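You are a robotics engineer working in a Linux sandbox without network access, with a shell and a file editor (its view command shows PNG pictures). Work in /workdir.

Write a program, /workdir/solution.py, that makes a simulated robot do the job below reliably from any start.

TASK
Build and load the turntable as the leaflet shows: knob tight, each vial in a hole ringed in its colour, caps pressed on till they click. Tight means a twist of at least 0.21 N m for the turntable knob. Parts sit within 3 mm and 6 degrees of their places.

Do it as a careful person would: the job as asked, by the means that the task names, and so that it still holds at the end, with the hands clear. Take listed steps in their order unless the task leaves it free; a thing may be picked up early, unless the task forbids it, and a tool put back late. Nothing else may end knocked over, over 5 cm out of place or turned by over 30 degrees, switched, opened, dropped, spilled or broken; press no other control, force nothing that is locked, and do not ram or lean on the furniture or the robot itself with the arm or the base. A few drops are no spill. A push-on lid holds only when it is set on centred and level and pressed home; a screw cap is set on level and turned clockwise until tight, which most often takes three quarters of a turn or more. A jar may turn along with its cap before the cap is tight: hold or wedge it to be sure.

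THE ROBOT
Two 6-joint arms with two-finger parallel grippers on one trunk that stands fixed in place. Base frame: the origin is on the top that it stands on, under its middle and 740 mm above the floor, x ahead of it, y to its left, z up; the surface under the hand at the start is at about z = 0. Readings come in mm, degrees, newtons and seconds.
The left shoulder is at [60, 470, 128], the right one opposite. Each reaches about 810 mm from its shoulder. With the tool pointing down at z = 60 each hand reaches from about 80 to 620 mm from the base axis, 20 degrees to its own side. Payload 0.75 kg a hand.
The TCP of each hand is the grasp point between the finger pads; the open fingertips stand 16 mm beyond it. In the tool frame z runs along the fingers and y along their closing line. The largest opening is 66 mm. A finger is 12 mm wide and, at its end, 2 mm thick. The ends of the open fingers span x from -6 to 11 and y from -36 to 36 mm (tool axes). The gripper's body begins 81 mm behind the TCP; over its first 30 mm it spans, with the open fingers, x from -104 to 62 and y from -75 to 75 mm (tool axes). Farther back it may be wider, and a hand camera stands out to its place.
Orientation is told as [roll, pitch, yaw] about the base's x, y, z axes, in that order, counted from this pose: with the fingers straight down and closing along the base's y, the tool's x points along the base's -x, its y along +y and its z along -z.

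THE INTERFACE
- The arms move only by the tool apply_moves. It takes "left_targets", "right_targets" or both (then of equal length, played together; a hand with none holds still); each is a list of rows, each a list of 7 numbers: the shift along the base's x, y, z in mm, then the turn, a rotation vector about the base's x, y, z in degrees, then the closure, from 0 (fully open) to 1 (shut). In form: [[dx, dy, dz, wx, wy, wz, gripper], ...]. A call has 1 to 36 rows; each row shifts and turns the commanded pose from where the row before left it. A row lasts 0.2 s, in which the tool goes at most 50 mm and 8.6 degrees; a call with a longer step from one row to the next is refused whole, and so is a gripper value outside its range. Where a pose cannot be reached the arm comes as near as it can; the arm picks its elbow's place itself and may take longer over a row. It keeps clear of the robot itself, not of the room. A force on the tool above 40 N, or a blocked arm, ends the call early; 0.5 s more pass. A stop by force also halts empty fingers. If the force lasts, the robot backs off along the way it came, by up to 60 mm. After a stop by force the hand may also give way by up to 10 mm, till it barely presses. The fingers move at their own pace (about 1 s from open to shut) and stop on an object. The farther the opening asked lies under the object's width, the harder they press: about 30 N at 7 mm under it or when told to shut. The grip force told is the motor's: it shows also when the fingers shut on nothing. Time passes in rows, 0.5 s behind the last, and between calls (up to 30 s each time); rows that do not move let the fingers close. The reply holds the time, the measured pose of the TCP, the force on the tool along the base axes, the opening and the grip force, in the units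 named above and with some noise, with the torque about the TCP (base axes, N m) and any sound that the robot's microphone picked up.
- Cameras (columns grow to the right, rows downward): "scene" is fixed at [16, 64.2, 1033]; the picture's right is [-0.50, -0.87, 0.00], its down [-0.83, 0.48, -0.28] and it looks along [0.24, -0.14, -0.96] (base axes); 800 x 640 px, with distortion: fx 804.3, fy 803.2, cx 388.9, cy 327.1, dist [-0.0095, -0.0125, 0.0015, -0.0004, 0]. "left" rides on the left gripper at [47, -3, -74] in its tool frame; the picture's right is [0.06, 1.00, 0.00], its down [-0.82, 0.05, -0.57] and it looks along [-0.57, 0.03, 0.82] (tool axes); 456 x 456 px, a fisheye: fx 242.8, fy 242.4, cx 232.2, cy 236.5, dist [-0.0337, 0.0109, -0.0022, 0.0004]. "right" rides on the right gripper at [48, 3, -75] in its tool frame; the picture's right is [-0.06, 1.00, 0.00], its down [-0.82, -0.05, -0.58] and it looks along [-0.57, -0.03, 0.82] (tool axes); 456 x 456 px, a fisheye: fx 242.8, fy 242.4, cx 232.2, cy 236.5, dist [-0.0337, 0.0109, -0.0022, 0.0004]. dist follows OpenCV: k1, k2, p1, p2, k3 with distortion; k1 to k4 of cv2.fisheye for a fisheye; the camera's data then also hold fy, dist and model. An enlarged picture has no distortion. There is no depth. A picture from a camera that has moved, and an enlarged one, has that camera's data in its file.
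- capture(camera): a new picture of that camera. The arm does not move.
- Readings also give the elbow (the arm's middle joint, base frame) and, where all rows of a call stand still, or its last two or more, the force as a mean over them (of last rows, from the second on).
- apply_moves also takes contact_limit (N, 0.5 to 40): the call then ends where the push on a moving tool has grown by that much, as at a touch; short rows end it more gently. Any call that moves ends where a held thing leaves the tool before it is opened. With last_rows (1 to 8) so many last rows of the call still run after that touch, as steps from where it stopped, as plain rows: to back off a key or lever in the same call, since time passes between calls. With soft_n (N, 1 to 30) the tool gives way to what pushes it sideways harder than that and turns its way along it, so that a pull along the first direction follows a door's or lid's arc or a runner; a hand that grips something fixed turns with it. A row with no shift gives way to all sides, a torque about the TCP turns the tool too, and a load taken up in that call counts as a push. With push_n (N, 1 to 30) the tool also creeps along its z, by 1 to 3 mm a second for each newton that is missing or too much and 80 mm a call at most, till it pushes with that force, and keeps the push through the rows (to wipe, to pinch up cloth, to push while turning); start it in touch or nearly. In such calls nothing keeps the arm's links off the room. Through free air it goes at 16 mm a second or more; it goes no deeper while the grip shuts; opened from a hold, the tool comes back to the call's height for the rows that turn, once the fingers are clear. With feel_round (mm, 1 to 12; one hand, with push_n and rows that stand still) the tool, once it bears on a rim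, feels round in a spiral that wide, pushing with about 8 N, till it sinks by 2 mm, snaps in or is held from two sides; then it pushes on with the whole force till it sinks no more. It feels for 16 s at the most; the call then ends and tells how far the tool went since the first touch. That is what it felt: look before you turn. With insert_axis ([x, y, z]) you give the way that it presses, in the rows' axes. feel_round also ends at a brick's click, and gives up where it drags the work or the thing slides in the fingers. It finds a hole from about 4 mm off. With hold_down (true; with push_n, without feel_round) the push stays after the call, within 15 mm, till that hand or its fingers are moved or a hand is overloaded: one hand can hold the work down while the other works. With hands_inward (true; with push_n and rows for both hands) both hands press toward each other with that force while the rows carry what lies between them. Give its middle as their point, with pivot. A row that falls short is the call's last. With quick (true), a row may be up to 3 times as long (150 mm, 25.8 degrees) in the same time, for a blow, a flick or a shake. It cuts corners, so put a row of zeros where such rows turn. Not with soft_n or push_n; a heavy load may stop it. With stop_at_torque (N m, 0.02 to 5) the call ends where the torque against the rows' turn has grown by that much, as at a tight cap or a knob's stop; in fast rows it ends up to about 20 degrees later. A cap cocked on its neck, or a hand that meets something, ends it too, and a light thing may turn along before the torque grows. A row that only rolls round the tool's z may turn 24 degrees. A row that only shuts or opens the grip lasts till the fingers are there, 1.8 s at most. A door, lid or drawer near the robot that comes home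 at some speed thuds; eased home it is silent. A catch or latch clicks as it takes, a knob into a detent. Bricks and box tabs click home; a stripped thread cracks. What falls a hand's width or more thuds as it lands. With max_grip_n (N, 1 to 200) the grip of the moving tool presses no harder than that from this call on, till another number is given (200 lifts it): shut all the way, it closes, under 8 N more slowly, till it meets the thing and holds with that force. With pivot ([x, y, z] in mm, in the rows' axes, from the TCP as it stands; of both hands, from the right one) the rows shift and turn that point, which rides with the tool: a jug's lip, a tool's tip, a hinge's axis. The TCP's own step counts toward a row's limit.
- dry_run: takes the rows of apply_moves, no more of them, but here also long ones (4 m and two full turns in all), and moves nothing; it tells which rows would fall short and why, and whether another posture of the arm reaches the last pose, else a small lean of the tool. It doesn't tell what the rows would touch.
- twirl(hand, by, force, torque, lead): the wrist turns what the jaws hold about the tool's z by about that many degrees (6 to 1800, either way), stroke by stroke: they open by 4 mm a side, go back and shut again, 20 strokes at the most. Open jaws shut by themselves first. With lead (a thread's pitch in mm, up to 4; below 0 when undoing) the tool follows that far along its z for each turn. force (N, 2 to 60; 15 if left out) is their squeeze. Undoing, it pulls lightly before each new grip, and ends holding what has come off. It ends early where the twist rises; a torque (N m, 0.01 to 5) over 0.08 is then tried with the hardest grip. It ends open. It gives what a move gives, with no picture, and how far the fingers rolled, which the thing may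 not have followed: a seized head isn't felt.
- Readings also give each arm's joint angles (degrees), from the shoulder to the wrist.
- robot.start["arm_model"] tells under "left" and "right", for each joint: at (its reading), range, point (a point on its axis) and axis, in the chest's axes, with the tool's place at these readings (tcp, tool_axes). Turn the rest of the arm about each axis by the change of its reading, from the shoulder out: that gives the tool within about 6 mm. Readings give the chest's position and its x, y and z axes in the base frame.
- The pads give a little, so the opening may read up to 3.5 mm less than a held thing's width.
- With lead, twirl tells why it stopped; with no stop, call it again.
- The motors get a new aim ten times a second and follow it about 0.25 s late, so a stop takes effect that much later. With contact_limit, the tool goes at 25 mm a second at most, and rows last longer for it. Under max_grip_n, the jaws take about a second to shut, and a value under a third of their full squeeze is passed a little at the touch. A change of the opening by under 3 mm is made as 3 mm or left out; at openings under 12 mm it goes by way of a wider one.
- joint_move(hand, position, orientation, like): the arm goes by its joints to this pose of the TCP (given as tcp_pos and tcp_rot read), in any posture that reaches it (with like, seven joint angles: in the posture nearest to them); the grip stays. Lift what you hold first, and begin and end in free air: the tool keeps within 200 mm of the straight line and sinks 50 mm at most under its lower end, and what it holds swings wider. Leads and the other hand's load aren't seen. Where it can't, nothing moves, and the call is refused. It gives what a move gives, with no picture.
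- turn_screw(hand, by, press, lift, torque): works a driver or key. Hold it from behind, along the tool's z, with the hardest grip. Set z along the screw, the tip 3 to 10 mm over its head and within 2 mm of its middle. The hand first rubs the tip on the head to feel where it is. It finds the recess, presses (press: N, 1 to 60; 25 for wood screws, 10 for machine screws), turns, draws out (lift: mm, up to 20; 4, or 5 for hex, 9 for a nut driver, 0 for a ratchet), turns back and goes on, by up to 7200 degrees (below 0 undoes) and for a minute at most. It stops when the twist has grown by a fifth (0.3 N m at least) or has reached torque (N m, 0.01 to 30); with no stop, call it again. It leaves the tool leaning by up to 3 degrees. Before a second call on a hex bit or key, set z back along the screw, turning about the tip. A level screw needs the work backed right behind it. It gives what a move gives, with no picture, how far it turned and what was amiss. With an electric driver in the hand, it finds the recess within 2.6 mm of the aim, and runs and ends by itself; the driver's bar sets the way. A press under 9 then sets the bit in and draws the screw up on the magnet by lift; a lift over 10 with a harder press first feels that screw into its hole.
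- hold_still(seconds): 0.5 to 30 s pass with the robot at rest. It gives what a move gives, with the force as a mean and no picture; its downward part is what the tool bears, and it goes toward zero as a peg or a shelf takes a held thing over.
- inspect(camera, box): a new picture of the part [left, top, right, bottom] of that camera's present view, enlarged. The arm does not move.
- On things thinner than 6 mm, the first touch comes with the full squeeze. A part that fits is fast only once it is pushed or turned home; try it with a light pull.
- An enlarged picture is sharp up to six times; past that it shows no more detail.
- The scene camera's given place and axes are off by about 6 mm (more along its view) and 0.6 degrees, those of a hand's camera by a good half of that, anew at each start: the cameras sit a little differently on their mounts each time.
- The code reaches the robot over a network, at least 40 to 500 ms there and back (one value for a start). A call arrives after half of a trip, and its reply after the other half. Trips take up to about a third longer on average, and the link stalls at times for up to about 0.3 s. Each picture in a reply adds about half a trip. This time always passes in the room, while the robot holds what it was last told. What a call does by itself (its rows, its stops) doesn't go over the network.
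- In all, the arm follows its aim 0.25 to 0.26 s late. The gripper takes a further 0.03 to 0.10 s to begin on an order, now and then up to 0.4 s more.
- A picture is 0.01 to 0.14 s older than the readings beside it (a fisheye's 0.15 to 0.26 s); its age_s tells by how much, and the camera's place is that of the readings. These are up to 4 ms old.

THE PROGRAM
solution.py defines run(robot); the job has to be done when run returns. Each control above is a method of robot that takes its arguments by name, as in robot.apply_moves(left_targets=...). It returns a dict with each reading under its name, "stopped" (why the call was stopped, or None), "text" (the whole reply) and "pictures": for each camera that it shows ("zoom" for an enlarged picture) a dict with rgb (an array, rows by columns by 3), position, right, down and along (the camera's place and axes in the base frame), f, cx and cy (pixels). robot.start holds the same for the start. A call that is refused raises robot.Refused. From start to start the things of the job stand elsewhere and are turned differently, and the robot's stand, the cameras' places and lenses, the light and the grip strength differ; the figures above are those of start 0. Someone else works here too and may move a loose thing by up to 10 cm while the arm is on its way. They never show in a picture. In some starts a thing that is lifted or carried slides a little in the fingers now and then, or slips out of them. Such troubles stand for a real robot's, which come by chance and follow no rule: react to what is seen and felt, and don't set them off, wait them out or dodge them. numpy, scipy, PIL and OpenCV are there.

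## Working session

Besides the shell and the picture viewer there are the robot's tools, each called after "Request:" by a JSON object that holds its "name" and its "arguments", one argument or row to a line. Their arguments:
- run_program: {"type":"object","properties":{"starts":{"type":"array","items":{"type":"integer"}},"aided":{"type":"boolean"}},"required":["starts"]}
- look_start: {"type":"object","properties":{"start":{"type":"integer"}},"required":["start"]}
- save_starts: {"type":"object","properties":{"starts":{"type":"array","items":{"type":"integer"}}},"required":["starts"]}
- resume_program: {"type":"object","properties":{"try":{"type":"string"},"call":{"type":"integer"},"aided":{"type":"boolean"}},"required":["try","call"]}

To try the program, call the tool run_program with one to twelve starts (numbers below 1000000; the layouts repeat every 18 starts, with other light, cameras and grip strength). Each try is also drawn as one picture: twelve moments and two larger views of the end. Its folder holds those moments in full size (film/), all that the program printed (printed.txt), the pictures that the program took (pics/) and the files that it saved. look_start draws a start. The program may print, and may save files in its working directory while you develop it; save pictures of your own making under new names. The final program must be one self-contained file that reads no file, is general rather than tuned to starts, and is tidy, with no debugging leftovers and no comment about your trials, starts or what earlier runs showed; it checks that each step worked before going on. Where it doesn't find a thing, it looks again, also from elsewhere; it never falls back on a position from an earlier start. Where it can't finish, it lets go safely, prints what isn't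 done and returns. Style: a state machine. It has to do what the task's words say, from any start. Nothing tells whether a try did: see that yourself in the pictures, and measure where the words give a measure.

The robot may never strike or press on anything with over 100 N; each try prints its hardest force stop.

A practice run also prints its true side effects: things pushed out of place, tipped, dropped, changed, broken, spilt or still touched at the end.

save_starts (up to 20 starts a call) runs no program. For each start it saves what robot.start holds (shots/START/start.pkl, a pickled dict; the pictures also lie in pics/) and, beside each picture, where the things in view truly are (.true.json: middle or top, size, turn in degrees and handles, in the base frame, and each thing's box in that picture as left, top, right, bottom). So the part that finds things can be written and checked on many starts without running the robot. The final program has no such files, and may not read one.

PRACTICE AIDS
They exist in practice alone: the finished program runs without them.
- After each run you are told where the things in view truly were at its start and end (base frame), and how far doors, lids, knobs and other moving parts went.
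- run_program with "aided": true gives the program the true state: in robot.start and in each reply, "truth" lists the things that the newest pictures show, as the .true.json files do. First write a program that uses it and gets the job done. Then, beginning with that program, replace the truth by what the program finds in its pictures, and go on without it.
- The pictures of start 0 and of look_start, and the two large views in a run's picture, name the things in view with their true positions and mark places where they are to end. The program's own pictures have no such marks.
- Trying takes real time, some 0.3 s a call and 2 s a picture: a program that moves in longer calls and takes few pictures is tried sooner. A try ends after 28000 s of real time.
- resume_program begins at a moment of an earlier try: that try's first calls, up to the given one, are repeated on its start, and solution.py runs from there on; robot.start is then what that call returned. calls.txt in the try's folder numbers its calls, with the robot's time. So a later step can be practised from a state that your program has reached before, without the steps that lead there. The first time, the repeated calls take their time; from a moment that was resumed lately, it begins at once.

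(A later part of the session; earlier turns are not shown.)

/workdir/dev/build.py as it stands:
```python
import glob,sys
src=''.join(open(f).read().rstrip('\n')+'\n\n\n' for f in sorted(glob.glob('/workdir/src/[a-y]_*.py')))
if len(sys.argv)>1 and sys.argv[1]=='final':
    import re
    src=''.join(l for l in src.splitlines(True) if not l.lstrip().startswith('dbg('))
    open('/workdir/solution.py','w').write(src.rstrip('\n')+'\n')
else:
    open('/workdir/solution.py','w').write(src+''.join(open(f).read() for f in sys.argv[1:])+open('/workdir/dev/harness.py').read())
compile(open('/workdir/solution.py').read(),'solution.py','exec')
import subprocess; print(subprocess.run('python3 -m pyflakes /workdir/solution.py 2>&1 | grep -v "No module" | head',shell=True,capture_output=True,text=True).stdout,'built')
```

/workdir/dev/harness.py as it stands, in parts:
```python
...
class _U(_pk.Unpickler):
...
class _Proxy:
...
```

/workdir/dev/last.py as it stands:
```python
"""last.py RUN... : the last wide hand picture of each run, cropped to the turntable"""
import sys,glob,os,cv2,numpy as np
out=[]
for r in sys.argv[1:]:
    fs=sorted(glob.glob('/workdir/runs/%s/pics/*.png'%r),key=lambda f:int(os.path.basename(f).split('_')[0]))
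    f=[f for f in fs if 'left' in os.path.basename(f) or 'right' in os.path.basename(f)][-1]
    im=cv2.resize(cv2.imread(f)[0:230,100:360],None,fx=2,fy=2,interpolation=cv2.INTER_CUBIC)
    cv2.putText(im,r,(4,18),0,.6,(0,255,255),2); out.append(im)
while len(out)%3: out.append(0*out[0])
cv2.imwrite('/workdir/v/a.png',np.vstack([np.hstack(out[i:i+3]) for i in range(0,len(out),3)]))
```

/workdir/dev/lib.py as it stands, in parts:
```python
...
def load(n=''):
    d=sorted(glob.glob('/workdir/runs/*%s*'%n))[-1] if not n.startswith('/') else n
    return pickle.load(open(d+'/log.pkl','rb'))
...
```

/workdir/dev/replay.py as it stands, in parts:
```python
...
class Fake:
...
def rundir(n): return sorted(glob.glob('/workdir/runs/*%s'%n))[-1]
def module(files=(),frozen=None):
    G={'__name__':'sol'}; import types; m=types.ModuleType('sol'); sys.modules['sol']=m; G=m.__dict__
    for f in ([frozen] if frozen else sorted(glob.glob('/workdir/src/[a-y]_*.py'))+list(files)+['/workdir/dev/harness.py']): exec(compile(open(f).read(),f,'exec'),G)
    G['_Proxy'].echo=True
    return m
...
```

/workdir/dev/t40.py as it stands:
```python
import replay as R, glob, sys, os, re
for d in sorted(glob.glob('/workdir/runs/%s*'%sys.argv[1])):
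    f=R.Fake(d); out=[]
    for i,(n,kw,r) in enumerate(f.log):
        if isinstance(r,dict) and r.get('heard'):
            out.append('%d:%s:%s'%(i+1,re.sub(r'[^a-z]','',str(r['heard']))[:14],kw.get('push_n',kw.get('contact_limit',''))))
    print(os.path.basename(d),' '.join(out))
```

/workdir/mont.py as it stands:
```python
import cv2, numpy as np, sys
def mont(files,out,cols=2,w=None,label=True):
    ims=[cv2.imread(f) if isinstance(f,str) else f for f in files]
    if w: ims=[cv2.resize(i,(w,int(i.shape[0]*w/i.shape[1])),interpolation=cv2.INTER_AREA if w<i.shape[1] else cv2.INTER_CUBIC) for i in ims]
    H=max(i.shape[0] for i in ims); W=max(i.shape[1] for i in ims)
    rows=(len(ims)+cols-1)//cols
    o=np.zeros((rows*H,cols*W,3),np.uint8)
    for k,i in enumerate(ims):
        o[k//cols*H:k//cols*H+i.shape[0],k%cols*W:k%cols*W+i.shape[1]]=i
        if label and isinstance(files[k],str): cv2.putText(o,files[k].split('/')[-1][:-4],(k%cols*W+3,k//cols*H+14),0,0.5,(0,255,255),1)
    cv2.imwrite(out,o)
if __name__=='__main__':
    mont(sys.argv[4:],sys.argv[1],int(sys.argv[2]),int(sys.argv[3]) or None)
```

View /workdir/v/a.png

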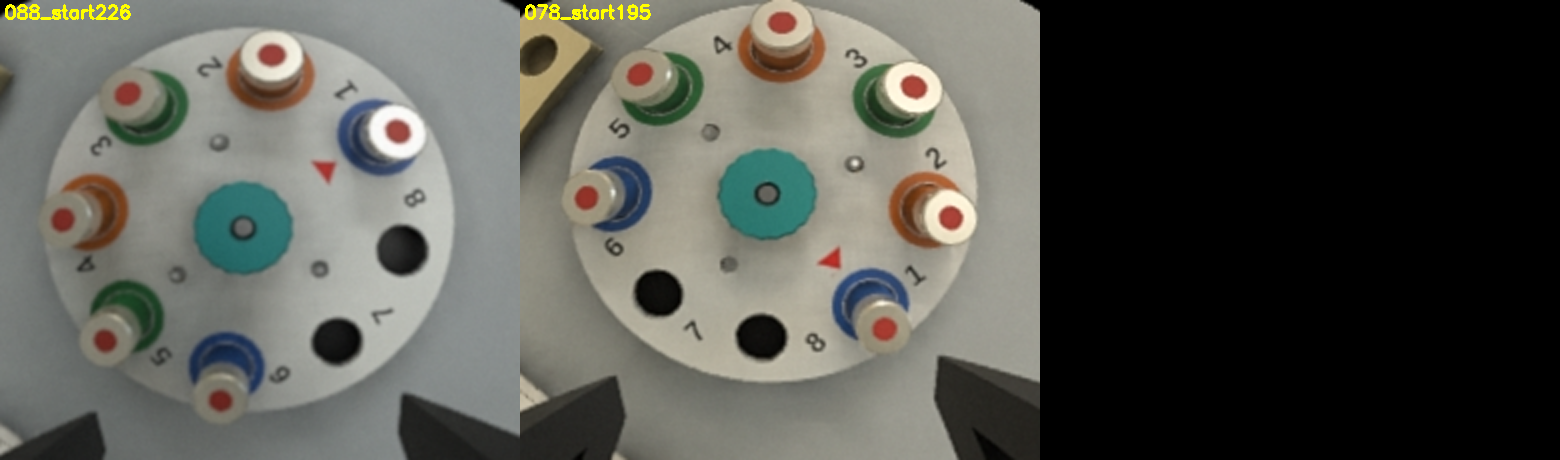

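```bash
cd /workdir; cat dev/sum.sh; grep -i "corner\|leaflet" runs/088_start216/dbg.txt | cut -c1-140
```

```text
cd /workdir/dev
for d in ../runs/$1_*; do echo $(basename $d) "twist:" $(grep '] twist' $d/dbg.txt | awk '{print $3}' | sort -n | tail -1) "troubles:" $(grep -c TROUBLE $d/dbg.txt) "corners:" $(grep '] corner' $d/dbg.txt | grep -c None)/$(grep -c '] corner' $d/dbg.txt) $(grep -h '] found' $d/dbg.txt | cut -d' ' -f3- | tr -dc "0-9"); done
python3 t40.py $1 | awk '{s=0;o="";for(i=2;i<=NF;i++){if($i~/snap/)s++;else o=o" "$i};printf "%s:%d%s; ",$1,s,o}'; echo
[5] leaflet [458.2 -21.0   0.0] [480.3  -0.8   0.0]
[31] corner [0.6 4.7 0.0]
[34] corner [ 0.7 -5.9  0.0]
```

Request:
{"name": "run_program", "arguments": {
  "starts": [228,229,230,231,232,233,234,235,236,237,238,239]
}}

```text
start 228: the program ran to its end; ended at 1235 s after 670 calls; force stops 0; side effects: none; picture: runs/089_start228/film.png
truly, at the start (base frame, mm): turntable base middle [355.0, 5.0, 35.0], turned 124.0 degrees; brass spacer middle [209.0, 82.0, 8.0], turned -38.0 degrees; brass spacer middle [321.0, -244.0, 8.0], turned -63.0 degrees; brass spacer middle [76.0, 218.0, 8.0], turned 166.0 degrees; hole plate middle [380.0, 230.0, 9.0], turned 172.0 degrees; blue banded vial middle [305.0, -307.0, 23.0], turned 32.0 degrees; orange banded vial middle [307.0, -381.0, 23.0], turned 6.0 degrees; green banded vial middle [260.0, -225.0, 23.0], turned -74.0 degrees; orange banded vial middle [366.0, -436.0, 23.0], turned 30.0 degrees; green banded vial middle [417.0, -358.0, 23.0], turned 62.0 degrees; blue banded vial middle [145.0, -137.0, 23.0], turned 170.0 degrees; turntable knob middle [193.0, 184.0, 8.0], turned 133.0 degrees; snap cap middle [543.0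, -294.0, 6.0], turned -149.0 degrees; snap cap middle [428.0, -143.0, 6.0], turned -58.0 degrees; snap cap middle [159.0, -256.0, 6.0], turned -148.0 degrees; snap cap middle [170.0, -25.0, 6.0], turned 99.0 degrees
truly, at the end (base frame, mm): turntable base middle [353.0, 6.0, 35.0], turned 122.0 degrees; brass spacer middle [324.0, -11.0, 32.0], turned -80.0 degrees; hole plate middle [353.0, 7.0, 49.0], turned 122.0 degrees; blue banded vial middle [339.0, -54.0, 47.0], turned 63.0 degrees; orange banded vial middle [367.0, 67.0, 47.0], turned 51.0 degrees; green banded vial middle [321.0, 60.0, 47.0], turned -9.0 degrees; orange banded vial middle [293.0, 21.0, 47.0], turned 92.0 degrees; green banded vial middle [300.0, -26.0, 47.0], turned 65.0 degrees; blue banded vial middle [406.0, 40.0, 47.0], turned 146.0 degrees; turntable knob middle [353.0, 6.0, 66.0], turned 114.0 degrees; snap cap middle [300.0, -26.0, 67.0], turned -78.0 degrees; snap cap middle [406.0, 40.0, 67.0], turned -86.0 degrees; snap cap middle [321.0, 60.0, 67.0], turned -144.0 degrees; snap cap middle [366.0, 67.0, 68.0], turned 115.0 degrees; snap cap middle [293.0, 21.0, 67.0], turned -90.0 degrees; snap cap middle [339.0, -54.0, 67.0], turned 135.0 degrees
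The turntable is built and loaded.
calls 670 real 696

start 229: the program ran to its end; ended at 1206 s after 664 calls; force stops 0; side effects: none; picture: runs/089_start229/film.png
truly, at the start (base frame, mm): turntable base middle [288.0, -28.0, 35.0], turned -17.0 degrees; brass spacer middle [135.0, -19.0, 8.0], turned 109.0 degrees; brass spacer middle [428.0, -2.0, 8.0], turned -146.0 degrees; brass spacer middle [148.0, -95.0, 8.0], turned -46.0 degrees; hole plate middle [238.0, 296.0, 9.0], turned -118.0 degrees; blue banded vial middle [157.0, -161.0, 23.0], turned -45.0 degrees; orange banded vial middle [194.0, -404.0, 23.0], turned -100.0 degrees; green banded vial middle [443.0, -138.0, 23.0], turned 129.0 degrees; orange banded vial middle [200.0, -360.0, 23.0], turned -140.0 degrees; green banded vial middle [441.0, -216.0, 23.0], turned 76.0 degrees; blue banded vial middle [199.0, -228.0, 23.0], turned -67.0 degrees; turntable knob middle [201.0, 145.0, 8.0], turned -65.0 degrees; snap cap middle [250.0, 106.0, 6.0], turned 98.0 degrees; snap cap middle [404.0, -367.0, 6.0], turned 81.0 degrees; snap cap middle [249.0, -326.0, 6.0], turned -150.0 degrees; snap cap middle [-18.0, -255.0, 6.0], turned -94.0 degrees
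truly, at the end (base frame, mm): turntable base middle [288.0, -28.0, 35.0], turned -18.0 degrees; brass spacer middle [254.0, -29.0, 32.0], turned 64.0 degrees; hole plate middle [288.0, -27.0, 49.0], turned -18.0 degrees; blue banded vial middle [269.0, -86.0, 47.0], turned -63.0 degrees; orange banded vial middle [343.0, 1.0, 47.0], turned -134.0 degrees; green banded vial middle [346.0, -47.0, 47.0], turned 123.0 degrees; orange banded vial middle [316.0, -82.0, 47.0], turned -129.0 degrees; green banded vial middle [306.0, 32.0, 47.0], turned 103.0 degrees; blue banded vial middle [259.0, 28.0, 47.0], turned -88.0 degrees; turntable knob middle [288.0, -28.0, 66.0], turned -85.0 degrees; snap cap middle [269.0, -86.0, 67.0], turned 96.0 degrees; snap cap middle [259.0, 28.0, 67.0], turned 142.0 degrees; snap cap middle [346.0, -47.0, 67.0], turned -122.0 degrees; snap cap middle [306.0, 32.0, 68.0], turned -141.0 degrees; snap cap middle [343.0, 1.0, 67.0], turned 170.0 degrees; snap cap middle [316.0, -82.0, 67.0], turned -11.0 degrees
The turntable is built and loaded.
calls 664 real 695

start 230: the program ran to its end; ended at 1161 s after 653 calls; force stops 0; side effects: none; picture: runs/089_start230/film.png
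truly, at the start (base frame, mm): turntable base middle [281.0, 36.0, 35.0], turned -100.0 degrees; brass spacer middle [114.0, 142.0, 8.0], turned 61.0 degrees; brass spacer middle [218.0, 168.0, 8.0], turned -156.0 degrees; brass spacer middle [406.0, 108.0, 8.0], turned 89.0 degrees; hole plate middle [249.0, 293.0, 9.0], turned 98.0 degrees; blue banded vial middle [321.0, -85.0, 23.0], turned -1.0 degrees; orange banded vial middle [261.0, -232.0, 23.0], turned 169.0 degrees; green banded vial middle [209.0, -191.0, 23.0], turned -105.0 degrees; orange banded vial middle [464.0, -319.0, 23.0], turned -80.0 degrees; green banded vial middle [70.0, -211.0, 23.0], turned -169.0 degrees; blue banded vial middle [108.0, -147.0, 23.0], turned -140.0 degrees; turntable knob middle [131.0, 61.0, 8.0], turned 51.0 degrees; snap cap middle [422.0, 156.0, 6.0], turned -94.0 degrees; snap cap middle [262.0, -189.0, 6.0], turned -167.0 degrees; snap cap middle [284.0, -288.0, 6.0], turned 70.0 degrees; snap cap middle [451.0, -265.0, 6.0], turned -20.0 degrees
truly, at the end (base frame, mm): turntable base middle [280.0, 37.0, 35.0], turned -101.0 degrees; hole plate middle [279.0, 38.0, 49.0], turned -101.0 degrees; blue banded vial middle [218.0, 50.0, 47.0], turned 18.0 degrees; orange banded vial middle [228.0, 4.0, 47.0], turned -175.0 degrees; green banded vial middle [267.0, -23.0, 47.0], turned -102.0 degrees; orange banded vial middle [313.0, -14.0, 47.0], turned -30.0 degrees; green banded vial middle [341.0, 26.0, 47.0], turned 116.0 degrees; blue banded vial middle [331.0, 73.0, 47.0], turned -107.0 degrees; turntable knob middle [280.0, 37.0, 66.0], turned 48.0 degrees; snap cap middle [313.0, -14.0, 68.0], turned -105.0 degrees; snap cap middle [228.0, 4.0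, 67.0], turned -163.0 degrees; snap cap middle [341.0, 26.0, 67.0], turned 103.0 degrees; snap cap middle [331.0, 73.0, 67.0], turned 10.0 degrees; snap cap middle [267.0, -23.0, 68.0], turned -36.0 degrees; snap cap middle [218.0, 50.0, 67.0], turned -141.0 degrees; gas inlet tube middle [321.0, 520.0, 54.0], turned -90.0 degrees
The turntable is built and loaded.
calls 653 real 667

start 231: the program ran to its end; ended at 1200 s after 640 calls; force stops 0; side effects: none; picture: runs/089_start231/film.png
truly, at the start (base frame, mm): turntable base middle [316.0, -167.0, 35.0], turned 178.0 degrees; brass spacer middle [50.0, -119.0, 8.0], turned 76.0 degrees; brass spacer middle [137.0, 56.0, 8.0], turned -8.0 degrees; brass spacer middle [112.0, 213.0, 8.0], turned -125.0 degrees; hole plate middle [344.0, 53.0, 9.0], turned -21.0 degrees; blue banded vial middle [466.0, -365.0, 23.0], turned 23.0 degrees; orange banded vial middle [444.0, -461.0, 23.0], turned -14.0 degrees; green banded vial middle [92.0, -283.0, 23.0], turned -111.0 degrees; orange banded vial middle [205.0, -409.0, 23.0], turned -105.0 degrees; green banded vial middle [158.0, -51.0, 23.0], turned -24.0 degrees; blue banded vial middle [219.0, -479.0, 23.0], turned 43.0 degrees; turntable knob middle [174.0, -149.0, 8.0], turned -135.0 degrees; snap cap middle [182.0, 42.0, 6.0], turned -95.0 degrees; snap cap middle [129.0, -229.0, 6.0], turned 114.0 degrees; snap cap middle [265.0, -409.0, 6.0], turned 3.0 degrees; snap cap middle [515.0, -369.0, 6.0], turned -75.0 degrees
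truly, at the end (base frame, mm): turntable base middle [316.0, -166.0, 35.0], turned 178.0 degrees; brass spacer middle [315.0, -200.0, 32.0], turned 58.0 degrees; brass spacer middle [348.0, -156.0, 32.0], turned -41.0 degrees; hole plate middle [316.0, -166.0, 49.0], turned 178.0 degrees; blue banded vial middle [318.0, -104.0, 47.0], turned 66.0 degrees; orange banded vial middle [269.0, -208.0, 47.0], turned 58.0 degrees; green banded vial middle [313.0, -228.0, 47.0], turned -129.0 degrees; orange banded vial middle [274.0, -120.0, 47.0], turned -90.0 degrees; green banded vial middle [254.0, -163.0, 47.0], turned -45.0 degrees; blue banded vial middle [357.0, -212.0, 47.0], turned 87.0 degrees; turntable knob middle [316.0, -166.0, 66.0], turned -172.0 degrees; snap cap middle [318.0, -104.0, 67.0], turned -98.0 degrees; snap cap middle [274.0, -120.0, 67.0], turned 65.0 degrees; snap cap middle [269.0, -208.0, 67.0], turned 44.0 degrees; snap cap middle [313.0, -228.0, 68.0], turned -69.0 degrees; snap cap middle [357.0, -212.0, 67.0], turned 73.0 degrees
The turntable is built and loaded.
calls 640 real 706

start 232: the program ran to its end; ended at 1251 s after 697 calls; force stops 0; side effects: none; picture: runs/089_start232/film.png
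truly, at the start (base frame, mm): turntable base middle [305.0, -109.0, 35.0], turned -90.0 degrees; brass spacer middle [414.0, -154.0, 8.0], turned -25.0 degrees; brass spacer middle [79.0, 109.0, 8.0], turned 109.0 degrees; brass spacer middle [453.0, 37.0, 8.0], turned -113.0 degrees; hole plate middle [357.0, 221.0, 9.0], turned -52.0 degrees; blue banded vial middle [479.0, -455.0, 23.0], turned 178.0 degrees; orange banded vial middle [494.0, -242.0, 23.0], turned -138.0 degrees; green banded vial middle [566.0, -344.0, 23.0], turned -73.0 degrees; orange banded vial middle [181.0, -171.0, 23.0], turned 111.0 degrees; green banded vial middle [316.0, -283.0, 23.0], turned 142.0 degrees; blue banded vial middle [499.0, 15.0, 23.0], turned 22.0 degrees; turntable knob middle [177.0, 76.0, 8.0], turned 141.0 degrees; snap cap middle [406.0, -442.0, 6.0], turned 119.0 degrees; snap cap middle [210.0, -292.0, 6.0], turned -145.0 degrees; snap cap middle [486.0, -71.0, 6.0], turned -122.0 degrees; snap cap middle [100.0, -149.0, 6.0], turned 176.0 degrees
truly, at the end (base frame, mm): turntable base middle [305.0, -109.0, 35.0], turned -90.0 degrees; hole plate middle [305.0, -109.0, 49.0], turned -90.0 degrees; blue banded vial middle [349.0, -65.0, 47.0], turned -121.0 degrees; orange banded vial middle [350.0, -153.0, 47.0], turned -138.0 degrees; green banded vial middle [368.0, -109.0, 47.0], turned -75.0 degrees; orange banded vial middle [262.0, -153.0, 47.0], turned 113.0 degrees; green banded vial middle [306.0, -171.0, 47.0], turned 172.0 degrees; blue banded vial middle [244.0, -109.0, 47.0], turned -5.0 degrees; turntable knob middle [305.0, -109.0, 66.0], turned 105.0 degrees; snap cap middle [349.0, -65.0, 67.0], turned 179.0 degrees; snap cap middle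 [306.0, -171.0, 68.0], turned -147.0 degrees; snap cap middle [350.0, -153.0, 67.0], turned -119.0 degrees; snap cap middle [244.0, -109.0, 67.0], turned 146.0 degrees; snap cap middle [262.0, -153.0, 67.0], turned -65.0 degrees; snap cap middle [368.0, -109.0, 67.0], turned 7.0 degrees; black indicator electrode middle [371.0, 460.0, 56.0], turned -90.0 degrees
The turntable is built and loaded.
calls 697 real 720

start 233: the program ran to its end; ended at 1248 s after 650 calls; force stops 0; side effects: none; picture: runs/089_start233/film.png
truly, at the start (base frame, mm): turntable base middle [334.0, -140.0, 35.0], turned -80.0 degrees; brass spacer middle [145.0, -58.0, 8.0], turned 158.0 degrees; brass spacer middle [479.0, -48.0, 8.0], turned -24.0 degrees; brass spacer middle [184.0, -4.0, 8.0], turned -116.0 degrees; hole plate middle [305.0, 121.0, 9.0], turned -89.0 degrees; blue banded vial middle [302.0, -531.0, 23.0], turned -178.0 degrees; orange banded vial middle [261.0, -281.0, 23.0], turned -23.0 degrees; green banded vial middle [327.0, -358.0, 23.0], turned 78.0 degrees; orange banded vial middle [188.0, -265.0, 23.0], turned 63.0 degrees; green banded vial middle [189.0, -169.0, 23.0], turned -29.0 degrees; blue banded vial middle [189.0, -457.0, 23.0], turned -135.0 degrees; turntable knob middle [202.0, -81.0, 8.0], turned -143.0 degrees; snap cap middle [577.0, -397.0, 6.0], turned 115.0 degrees; snap cap middle [538.0, -483.0, 6.0], turned 77.0 degrees; snap cap middle [280.0, -406.0, 6.0], turned 81.0 degrees; snap cap middle [463.0, -480.0, 6.0], turned -122.0 degrees
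truly, at the end (base frame, mm): turntable base middle [332.0, -142.0, 35.0], turned -81.0 degrees; hole plate middle [331.0, -142.0, 49.0], turned -81.0 degrees; blue banded vial middle [367.0, -92.0, 47.0], turned -127.0 degrees; orange banded vial middle [295.0, -192.0, 47.0], turned -29.0 degrees; green banded vial middle [393.0, -133.0, 47.0], turned 84.0 degrees; orange banded vial middle [381.0, -179.0, 47.0], turned 41.0 degrees; green banded vial middle [341.0, -203.0, 47.0], turned -36.0 degrees; blue banded vial middle [269.0, -152.0, 47.0], turned -64.0 degrees; turntable knob middle [332.0, -142.0, 66.0], turned 177.0 degrees; snap cap middle [381.0, -179.0, 67.0], turned 141.0 degrees; snap cap middle [367.0, -92.0, 67.0], turned 128.0 degrees; snap cap middle [295.0, -192.0, 68.0], turned 120.0 degrees; snap cap middle [393.0, -133.0, 67.0], turned -65.0 degrees; snap cap middle [270.0, -152.0, 68.0], turned -70.0 degrees; snap cap middle [341.0, -203.0, 67.0], turned -154.0 degrees; black indicator electrode middle [371.0, 410.0, 56.0], turned -90.0 degrees
The turntable is built and loaded.
calls 650 real 721

start 234: the program ran to its end; ended at 1255 s after 681 calls; force stops 0; side effects: none; picture: runs/089_start234/film.png
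truly, at the start (base frame, mm): turntable base middle [352.0, -14.0, 35.0], turned -102.0 degrees; brass spacer middle [212.0, 227.0, 8.0], turned -121.0 degrees; brass spacer middle [219.0, 154.0, 8.0], turned -11.0 degrees; brass spacer middle [89.0, -3.0, 8.0], turned -9.0 degrees; hole plate middle [357.0, 211.0, 9.0], turned 168.0 degrees; orange banded vial middle [186.0, -111.0, 23.0], turned -65.0 degrees; green banded vial middle [99.0, -313.0, 23.0], turned 150.0 degrees; orange banded vial middle [188.0, -183.0, 23.0], turned 112.0 degrees; green banded vial middle [255.0, -219.0, 23.0], turned 102.0 degrees; blue banded vial middle [203.0, -375.0, 23.0], turned 137.0 degrees; turntable knob middle [211.0, 78.0, 8.0], turned 159.0 degrees; snap cap middle [224.0, -268.0, 6.0], turned -34.0 degrees; snap cap middle [143.0, -297.0, 6.0], turned -138.0 degrees; snap cap middle [322.0, -450.0, 6.0], turned -2.0 degrees; snap cap middle [63.0, -65.0, 6.0], turned -33.0 degrees; snap cap middle [197.0, 12.0, 6.0], turned -129.0 degrees
truly, at the end (base frame, mm): turntable base middle [351.0, -16.0, 35.0], turned -103.0 degrees; hole plate middle [350.0, -15.0, 49.0], turned -103.0 degrees; blue banded vial middle [290.0, -2.0, 47.0], turned -78.0 degrees; orange banded vial middle [298.0, -49.0, 47.0], turned -75.0 degrees; green banded vial middle [411.0, -28.0, 47.0], turned -148.0 degrees; orange banded vial middle [384.0, -67.0, 47.0], turned 99.0 degrees; green banded vial middle [337.0, -76.0, 47.0], turned 104.0 degrees; blue banded vial middle [403.0, 19.0, 47.0], turned 79.0 degrees; turntable knob middle [351.0, -16.0, 66.0], turned 122.0 degrees; snap cap middle [298.0, -49.0, 68.0], turned -15.0 degrees; snap cap middle [337.0, -76.0, 67.0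], turned -151.0 degrees; snap cap middle [403.0, 19.0, 67.0], turned 45.0 degrees; snap cap middle [384.0, -67.0, 67.0], turned -74.0 degrees; snap cap middle [290.0, -2.0, 68.0], turned -141.0 degrees; snap cap middle [411.0, -28.0, 68.0], turned 43.0 degrees; black indicator electrode middle [321.0, 460.0, 56.0], turned -90.0 degrees
The turntable is built and loaded.
calls 681 real 726

start 235: the program ran to its end; ended at 1233 s after 688 calls; force stops 0; side effects: none; picture: runs/089_start235/film.png
truly, at the start (base frame, mm): turntable base middle [347.0, -35.0, 35.0], turned -91.0 degrees; brass spacer middle [338.0, 389.0, 8.0], turned 104.0 degrees; brass spacer middle [149.0, 102.0, 8.0], turned -97.0 degrees; brass spacer middle [87.0, 181.0, 8.0], turned -164.0 degrees; hole plate middle [406.0, 209.0, 9.0], turned -94.0 degrees; blue banded vial middle [395.0, 89.0, 23.0], turned -93.0 degrees; orange banded vial middle [164.0, -362.0, 23.0], turned -56.0 degrees; green banded vial middle [474.0, -109.0, 23.0], turned 95.0 degrees; orange banded vial middle [102.0, -71.0, 23.0], turned -141.0 degrees; green banded vial middle [190.0, -128.0, 23.0], turned 161.0 degrees; blue banded vial middle [281.0, -187.0, 23.0], turned 153.0 degrees; turntable knob middle [247.0, 176.0, 8.0], turned -122.0 degrees; snap cap middle [493.0, -215.0, 6.0], turned 155.0 degrees; snap cap middle [462.0, -50.0, 6.0], turned -152.0 degrees; snap cap middle [315.0, -260.0, 6.0], turned 60.0 degrees; snap cap middle [170.0, -68.0, 6.0], turned -163.0 degrees
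truly, at the end (base frame, mm): turntable base middle [333.0, -96.0, 35.0], turned -92.0 degrees; hole plate middle [334.0, -96.0, 49.0], turned -92.0 degrees; blue banded vial middle [380.0, -54.0, 47.0], turned -109.0 degrees; orange banded vial middle [377.0, -142.0, 47.0], turned -57.0 degrees; green banded vial middle [397.0, -98.0, 47.0], turned 79.0 degrees; orange banded vial middle [288.0, -138.0, 47.0], turned -172.0 degrees; green banded vial middle [332.0, -159.0, 47.0], turned 144.0 degrees; blue banded vial middle [272.0, -94.0, 47.0], turned 151.0 degrees; turntable knob middle [333.0, -96.0, 66.0], turned 179.0 degrees; snap cap middle [377.0, -142.0, 67.0], turned -150.0 degrees; snap cap middle [397.0, -98.0, 67.0], turned -163.0 degrees; snap cap middle [332.0, -159.0, 67.0], turned 74.0 degrees; snap cap middle [272.0, -94.0, 67.0], turned 179.0 degrees; snap cap middle [288.0, -138.0, 67.0], turned -156.0 degrees; snap cap middle [380.0, -54.0, 68.0], turned -46.0 degrees; gas inlet tube middle [371.0, 470.0, 54.0], turned -90.0 degrees
The turntable is built and loaded.
calls 688 real 729

start 236: the program ran to its end; ended at 1288 s after 688 calls; force stops 0; side effects: none; picture: runs/089_start236/film.png
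truly, at the start (base frame, mm): turntable base middle [328.0, -26.0, 35.0], turned -4.0 degrees; brass spacer middle [232.0, -155.0, 8.0], turned -70.0 degrees; brass spacer middle [166.0, 45.0, 8.0], turned 168.0 degrees; brass spacer middle [178.0, 270.0, 8.0], turned 179.0 degrees; hole plate middle [338.0, 268.0, 9.0], turned -29.0 degrees; blue banded vial middle [162.0, -87.0, 23.0], turned -87.0 degrees; orange banded vial middle [316.0, -174.0, 23.0], turned -176.0 degrees; green banded vial middle [315.0, -344.0, 23.0], turned 90.0 degrees; orange banded vial middle [162.0, -375.0, 23.0], turned -179.0 degrees; green banded vial middle [631.0, -227.0, 23.0], turned -54.0 degrees; blue banded vial middle [172.0, -231.0, 23.0], turned 45.0 degrees; turntable knob middle [104.0, 134.0, 8.0], turned -85.0 degrees; snap cap middle [194.0, -34.0, 6.0], turned -3.0 degrees; snap cap middle [315.0, -302.0, 6.0], turned -5.0 degrees; snap cap middle [424.0, -144.0, 6.0], turned -19.0 degrees; snap cap middle [112.0, -229.0, 6.0], turned -59.0 degrees
truly, at the end (base frame, mm): turntable base middle [328.0, -25.0, 35.0], turned -4.0 degrees; hole plate middle [328.0, -26.0, 49.0], turned -4.0 degrees; blue banded vial middle [324.0, -88.0, 47.0], turned -107.0 degrees; orange banded vial middle [369.0, -72.0, 47.0], turned -167.0 degrees; green banded vial middle [333.0, 37.0, 47.0], turned 116.0 degrees; orange banded vial middle [376.0, 16.0, 47.0], turned 86.0 degrees; green banded vial middle [389.0, -31.0, 47.0], turned -29.0 degrees; blue banded vial middle [287.0, 21.0, 47.0], turned 40.0 degrees; turntable knob middle [328.0, -25.0, 66.0], turned -110.0 degrees; snap cap middle [324.0, -88.0, 68.0], turned -39.0 degrees; snap cap middle [376.0, 16.0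, 67.0], turned 24.0 degrees; snap cap middle [369.0, -72.0, 67.0], turned -40.0 degrees; snap cap middle [333.0, 37.0, 67.0], turned -78.0 degrees; snap cap middle [287.0, 21.0, 67.0], turned -4.0 degrees; snap cap middle [390.0, -30.0, 68.0], turned 4.0 degrees; rubber septum middle [319.0, 470.0, 35.0], turned -90.0 degrees
fetch: the spacer is not where it was
The turntable is built and loaded.
calls 688 real 714

start 237: the program ran to its end; ended at 1186 s after 623 calls; force stops 0; side effects: none; picture: runs/089_start237/film.png
truly, at the start (base frame, mm): turntable base middle [281.0, -23.0, 35.0], turned -88.0 degrees; brass spacer middle [222.0, 181.0, 8.0], turned -58.0 degrees; brass spacer middle [-13.0, 128.0, 8.0], turned 43.0 degrees; brass spacer middle [269.0, 99.0, 8.0], turned 136.0 degrees; hole plate middle [352.0, 225.0, 9.0], turned 7.0 degrees; blue banded vial middle [233.0, -186.0, 23.0], turned 134.0 degrees; orange banded vial middle [154.0, 149.0, 23.0], turned -12.0 degrees; green banded vial middle [93.0, -155.0, 23.0], turned -8.0 degrees; orange banded vial middle [366.0, -326.0, 23.0], turned 25.0 degrees; green banded vial middle [418.0, -90.0, 23.0], turned -116.0 degrees; blue banded vial middle [142.0, -138.0, 23.0], turned 133.0 degrees; turntable knob middle [95.0, 284.0, 8.0], turned 117.0 degrees; snap cap middle [544.0, -183.0, 6.0], turned 23.0 degrees; snap cap middle [416.0, 14.0, 6.0], turned -166.0 degrees; snap cap middle [312.0, -321.0, 6.0], turned 160.0 degrees; snap cap middle [50.0, -104.0, 6.0], turned 61.0 degrees
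truly, at the end (base frame, mm): turntable base middle [281.0, -23.0, 35.0], turned -88.0 degrees; hole plate middle [280.0, -23.0, 49.0], turned -88.0 degrees; blue banded vial middle [323.0, 23.0, 47.0], turned 150.0 degrees; orange banded vial middle [238.0, -67.0, 47.0], turned 18.0 degrees; green banded vial middle [342.0, -21.0, 47.0], turned -67.0 degrees; orange banded vial middle [325.0, -65.0, 47.0], turned 57.0 degrees; green banded vial middle [282.0, -84.0, 47.0], turned -87.0 degrees; blue banded vial middle [219.0, -24.0, 47.0], turned 120.0 degrees; turntable knob middle [281.0, -23.0, 66.0], turned 111.0 degrees; snap cap middle [342.0, -21.0, 68.0], turned 82.0 degrees; snap cap middle [282.0, -84.0, 67.0], turned -150.0 degrees; snap cap middle [325.0, -65.0, 67.0], turned -168.0 degrees; snap cap middle [238.0, -67.0, 68.0], turned 47.0 degrees; snap cap middle [219.0, -24.0, 67.0], turned 173.0 degrees; snap cap middle [323.0, 23.0, 68.0], turned -81.0 degrees; gas inlet tube middle [321.0, 520.0, 54.0], turned -90.0 degrees
The turntable is built and loaded.
calls 623 real 683

start 238: the program ran to its end; ended at 1462 s after 680 calls; force stops 0; side effects: none; picture: runs/089_start238/film.png
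truly, at the start (base frame, mm): turntable base middle [330.0, -90.0, 35.0], turned -79.0 degrees; brass spacer middle [78.0, -45.0, 8.0], turned 17.0 degrees; brass spacer middle [135.0, -211.0, 8.0], turned 44.0 degrees; brass spacer middle [93.0, 71.0, 8.0], turned -23.0 degrees; hole plate middle [374.0, 107.0, 9.0], turned -89.0 degrees; blue banded vial middle [474.0, -95.0, 23.0], turned 58.0 degrees; orange banded vial middle [589.0, -287.0, 23.0], turned 160.0 degrees; green banded vial middle [292.0, -231.0, 23.0], turned -145.0 degrees; orange banded vial middle [539.0, -276.0, 23.0], turned 164.0 degrees; green banded vial middle [130.0, -110.0, 23.0], turned -5.0 degrees; blue banded vial middle [318.0, -305.0, 23.0], turned 87.0 degrees; turntable knob middle [217.0, 228.0, 8.0], turned -29.0 degrees; snap cap middle [476.0, -49.0, 6.0], turned 106.0 degrees; snap cap middle [276.0, -475.0, 6.0], turned 153.0 degrees; snap cap middle [175.0, -263.0, 6.0], turned -133.0 degrees; snap cap middle [131.0, -306.0, 6.0], turned -155.0 degrees
truly, at the end (base frame, mm): turntable base middle [330.0, -91.0, 35.0], turned -80.0 degrees; hole plate middle [330.0, -90.0, 49.0], turned -80.0 degrees; blue banded vial middle [268.0, -102.0, 47.0], turned 70.0 degrees; orange banded vial middle [381.0, -126.0, 47.0], turned -84.0 degrees; green banded vial middle [341.0, -151.0, 47.0], turned -119.0 degrees; orange banded vial middle [295.0, -141.0, 47.0], turned 144.0 degrees; green banded vial middle [391.0, -80.0, 47.0], turned -53.0 degrees; blue banded vial middle [365.0, -40.0, 47.0], turned 127.0 degrees; turntable knob middle [330.0, -91.0, 66.0], turned -54.0 degrees; snap cap middle [342.0, -151.0, 68.0], turned 116.0 degrees; snap cap middle [365.0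, -40.0, 67.0], turned -150.0 degrees; snap cap middle [268.0, -102.0, 67.0], turned -141.0 degrees; snap cap middle [295.0, -141.0, 68.0], turned -161.0 degrees; snap cap middle [391.0, -80.0, 68.0], turned 101.0 degrees; snap cap middle [381.0, -126.0, 67.0], turned 132.0 degrees; electrode holder middle [345.0, 480.0, 17.0], turned -90.0 degrees
fetch: the plate is not where it was
The turntable is built and loaded.
calls 680 real 784

start 239: the program ran to its end; ended at 1255 s after 688 calls; force stops 0; side effects: none; picture: runs/089_start239/film.png
truly, at the start (base frame, mm): turntable base middle [343.0, -62.0, 35.0], turned 7.0 degrees; brass spacer middle [206.0, 338.0, 8.0], turned 145.0 degrees; brass spacer middle [454.0, 77.0, 8.0], turned 65.0 degrees; brass spacer middle [254.0, 252.0, 8.0], turned -116.0 degrees; hole plate middle [397.0, 245.0, 9.0], turned -172.0 degrees; blue banded vial middle [355.0, -395.0, 23.0], turned -44.0 degrees; orange banded vial middle [575.0, -161.0, 23.0], turned -58.0 degrees; green banded vial middle [535.0, -206.0, 23.0], turned -58.0 degrees; orange banded vial middle [224.0, -338.0, 23.0], turned -97.0 degrees; green banded vial middle [490.0, -154.0, 23.0], turned -125.0 degrees; blue banded vial middle [269.0, -186.0, 23.0], turned -139.0 degrees; turntable knob middle [192.0, 55.0, 8.0], turned 127.0 degrees; snap cap middle [591.0, -238.0, 6.0], turned 84.0 degrees; snap cap middle [463.0, -24.0, 6.0], turned 77.0 degrees; snap cap middle [146.0, -228.0, 6.0], turned 27.0 degrees; snap cap middle [185.0, -46.0, 6.0], turned -29.0 degrees
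truly, at the end (base frame, mm): turntable base middle [344.0, -63.0, 35.0], turned 5.0 degrees; hole plate middle [344.0, -64.0, 49.0], turned 5.0 degrees; blue banded vial middle [296.0, -24.0, 47.0], turned 5.0 degrees; orange banded vial middle [392.0, -103.0, 47.0], turned -127.0 degrees; green banded vial middle [338.0, -2.0, 47.0], turned -16.0 degrees; orange banded vial middle [384.0, -16.0, 47.0], turned -64.0 degrees; green banded vial middle [405.0, -58.0, 47.0], turned -115.0 degrees; blue banded vial middle [350.0, -125.0, 47.0], turned -131.0 degrees; turntable knob middle [344.0, -63.0, 66.0], turned 83.0 degrees; snap cap middle [296.0, -24.0, 67.0], turned 135.0 degrees; snap cap middle [350.0, -125.0, 67.0], turned 9.0 degrees; snap cap middle [338.0, -2.0, 67.0], turned 2.0 degrees; snap cap middle [405.0, -58.0, 67.0], turned -55.0 degrees; snap cap middle [384.0, -16.0, 68.0], turned -1.0 degrees; snap cap middle [392.0, -103.0, 67.0], turned 117.0 degrees; rubber septum middle [319.0, 470.0, 35.0], turned -90.0 degrees
The turntable is built and loaded.
calls 688 real 714
```

```bash
cd /workdir; sh dev/sum.sh 089 | cut -c1-200 | awk '{printf "%s %s %s | ", $1,$3,$5} END{print}' ; grep -n "draw near\|dragged\|search turntable" runs/089_start235/dbg.txt | cut -c1-130 | head; grep -h pulled runs/089_*/dbg.txt | cut -c1-80; cd dev; python3 last.py 089_start231 089_start235; cd ..; python3 dev/build.py final; python3 dev/tidy.py solution.py; cp solution.py bak/final_v12.py
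```

```text
089_start228 0.36 0 | 089_start229 0.35 0 | 089_start230 0.41 0 | 089_start231 0.35 0 | 089_start232 0.42 0 | 089_start233 0.38 0 | 089_start234 0.39 0 | 089_start235 0.44 0 | 089_start236 0.36 1 | 089_start237 0.38 0 | 089_start238 0.38 1 | 089_start239 0.35 0 | 089_start228:6; 089_start230:6; 089_start232:6; | 089_start228:6; 089_start229:6; 089_start230:6; 089_start231:6; 089_start232:6; 089_start233:6; 089_start234:6; 089_start235:6; 089_start236:6; 089_start237:6; 089_start238:6; 089_start239:6; 
[206] pulled [-1.6 -1.9  0.2] [ -1.5  -3.6 -13.8]
[208] pulled [-0.2 -0.3  5.0] [ 0.3  0.1 -3.2]
[209] pulled [0.3 0.6 9.8] [ 0.9  1.1 -2.9]
[222] pulled [-0.8 -2.0  0.0] [  0.0   1.0 -14.5]
 built
lines 2466 long []
leftover []
unused local cap_shape {'eye'}
heard 0; squeeze 0; force 2; torque 2; firmness 1; told 2; 
```

View /workdir/v/a.png

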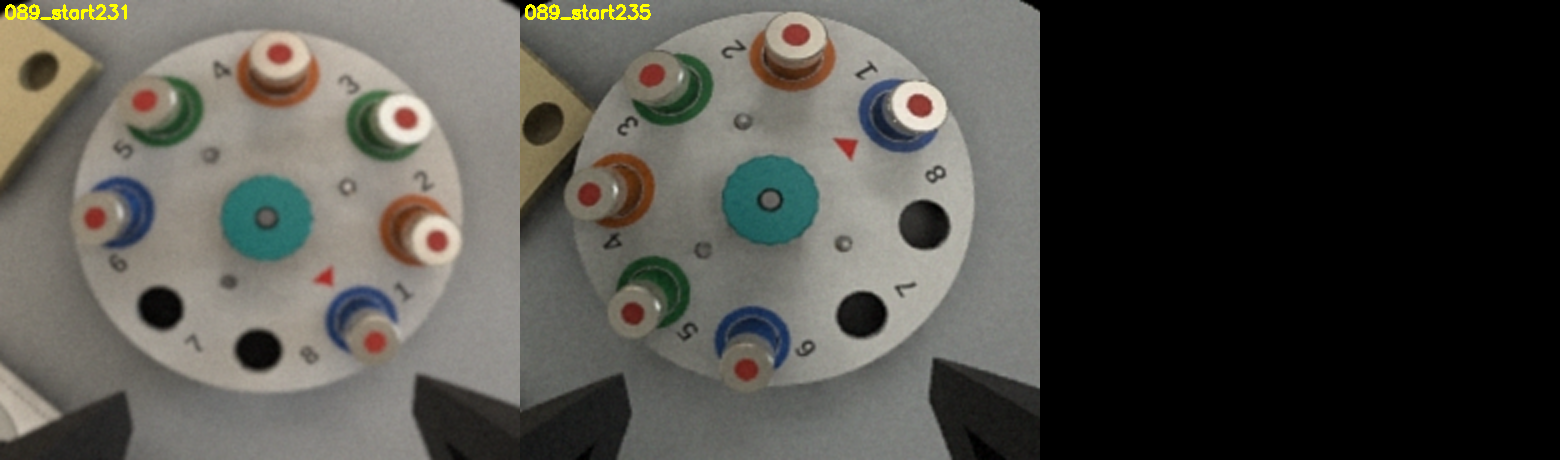

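```bash
cd /workdir; for f in $(grep -l "pulled.*-1[0-9]\." runs/089_*/dbg.txt); do echo $f; grep -B3 -A7 "pulled.*-1[0-9]\." $f | cut -c1-110; done; grep -n "leaflet\|\] cal\|found\|==" runs/089_start235/dbg.txt | cut -c1-110 | head -6; grep "\] turntable" runs/089_start235/dbg.txt | head -3 | cut -c1-100; cd dev; python3 - <<'E'
from replay import *
m=module(); f=Fake(rundir('089_start235'))
import pickle
for n in sorted(glob.glob(f.d+'/snap/*.pkl'),key=lambda s:int(os.path.basename(s).split('_')[0]))[:6]:
    u=m._U(open(n,'rb')); u.robot=m._Proxy(f); j=u.load()
    print(os.path.basename(n), j.world.base and j.world.base.p)
E
```

```text
runs/089_start234/dbg.txt
[203] align [-0.3  0.3] 0.24 4.93
[204] entry [-0.2  1.9  8.0]  [-2.2 -3.4  1.6]
[205] bear [-0.2  1.9  7.9]  [-3.3 -5.7  4.6] 
[206] pulled [-1.6 -1.9  0.2] [ -1.5  -3.6 -13.8]
[209] stroke 0.06 29.5 [ 0.6  0.8 25.9] 
[213] turntable [-0.9 -1.2 -0.2] [-0.3  0.4 -0.2] 0.95 183
[214] in place [-0.7  0.6  7.6] 0.82 80 0.96
[215] settle [-1.4  0.2  4.6]
[216] settle [0.5 2.4 4.3]
[217] settle [-0.4 -1.2 -2.2]
[218] settle [ 0.7 -1.2 -2.9]
runs/089_start235/dbg.txt
[219] align [0.4 0.5] 0.51 3.42
[220] entry [1.7 1.0 8.8]  [-1.9 -0.7  2.8]
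[221] bear [1.7 1.0 8.8]  [-2.3 -1.9  5.0] 
[222] pulled [-0.8 -2.0  0.0] [  0.0   1.0 -14.5]
[225] stroke 0.08 29.7 [ 2.7  3.4 31.0] 
[229] turntable [-1.9 -0.4  0.1] [ 0.2 -0.4 -3.5] 0.87 187
[230] in place [-0.0  0.2  8.4] 0.89 80 0.16
[231] settle [-0.5 -0.8 -1.0]
[234] stroke 0.01 30.7 [-0.4  1.6 27.8] 
[238] turntable [ 0.1 -0.1 -0.1] [ 0.0 -0.0  0.0] 0.87 189
[239] in place [-0.0  0.1  7.3] 0.82 80 0.08
2:[5] leaflet [522.2  44.3   0.0] [515.2  15.9   0.0]
4:[26] cal [(6, array([ 1.2,  0.0,  0.2, -3.5,  0.7, -4.5])), (5, array([-0.1,  0.2, -0.2, -0.3,  2.2, -1.6]))
8:[74] found {'spacer': 3, 'plate': 1, 'knob': 1, 'cap': 6, 'blue': 2, 'green': 2, 'orange': 2}
9:[74] == spacer 1 right 10.0 0.26 [144.5 106.3  -0.0]
26:[99] == spacer 2 right 27.0 3.01 [ 83.2 184.4  -0.0]
43:[122] == spacer 3 left 34.0 6.77 [336.2 392.9  -0.0]
[77] turntable [ 0.4 -0.9  0.7] [ 0.0 -0.0 -0.3] 0.91 146
[88] turntable [-0.9  0.5  0.1] [-0.2 -0.3  0.3] 0.93 99
[91] turntable [-0.2  0.0  0.2] [-0.0 -0.1 -0.2] 0.86 91
0_find_discs.pkl None
5_calibrate.pkl [347.2 -46.6   0.0]
26_survey.pkl [330.8 -94.6   0.0]
74_choose.pkl [330.8 -94.6   0.0]
74_fetch.pkl [330.8 -94.6   0.0]
86_place.pkl [331.2 -95.5   0.7]
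```

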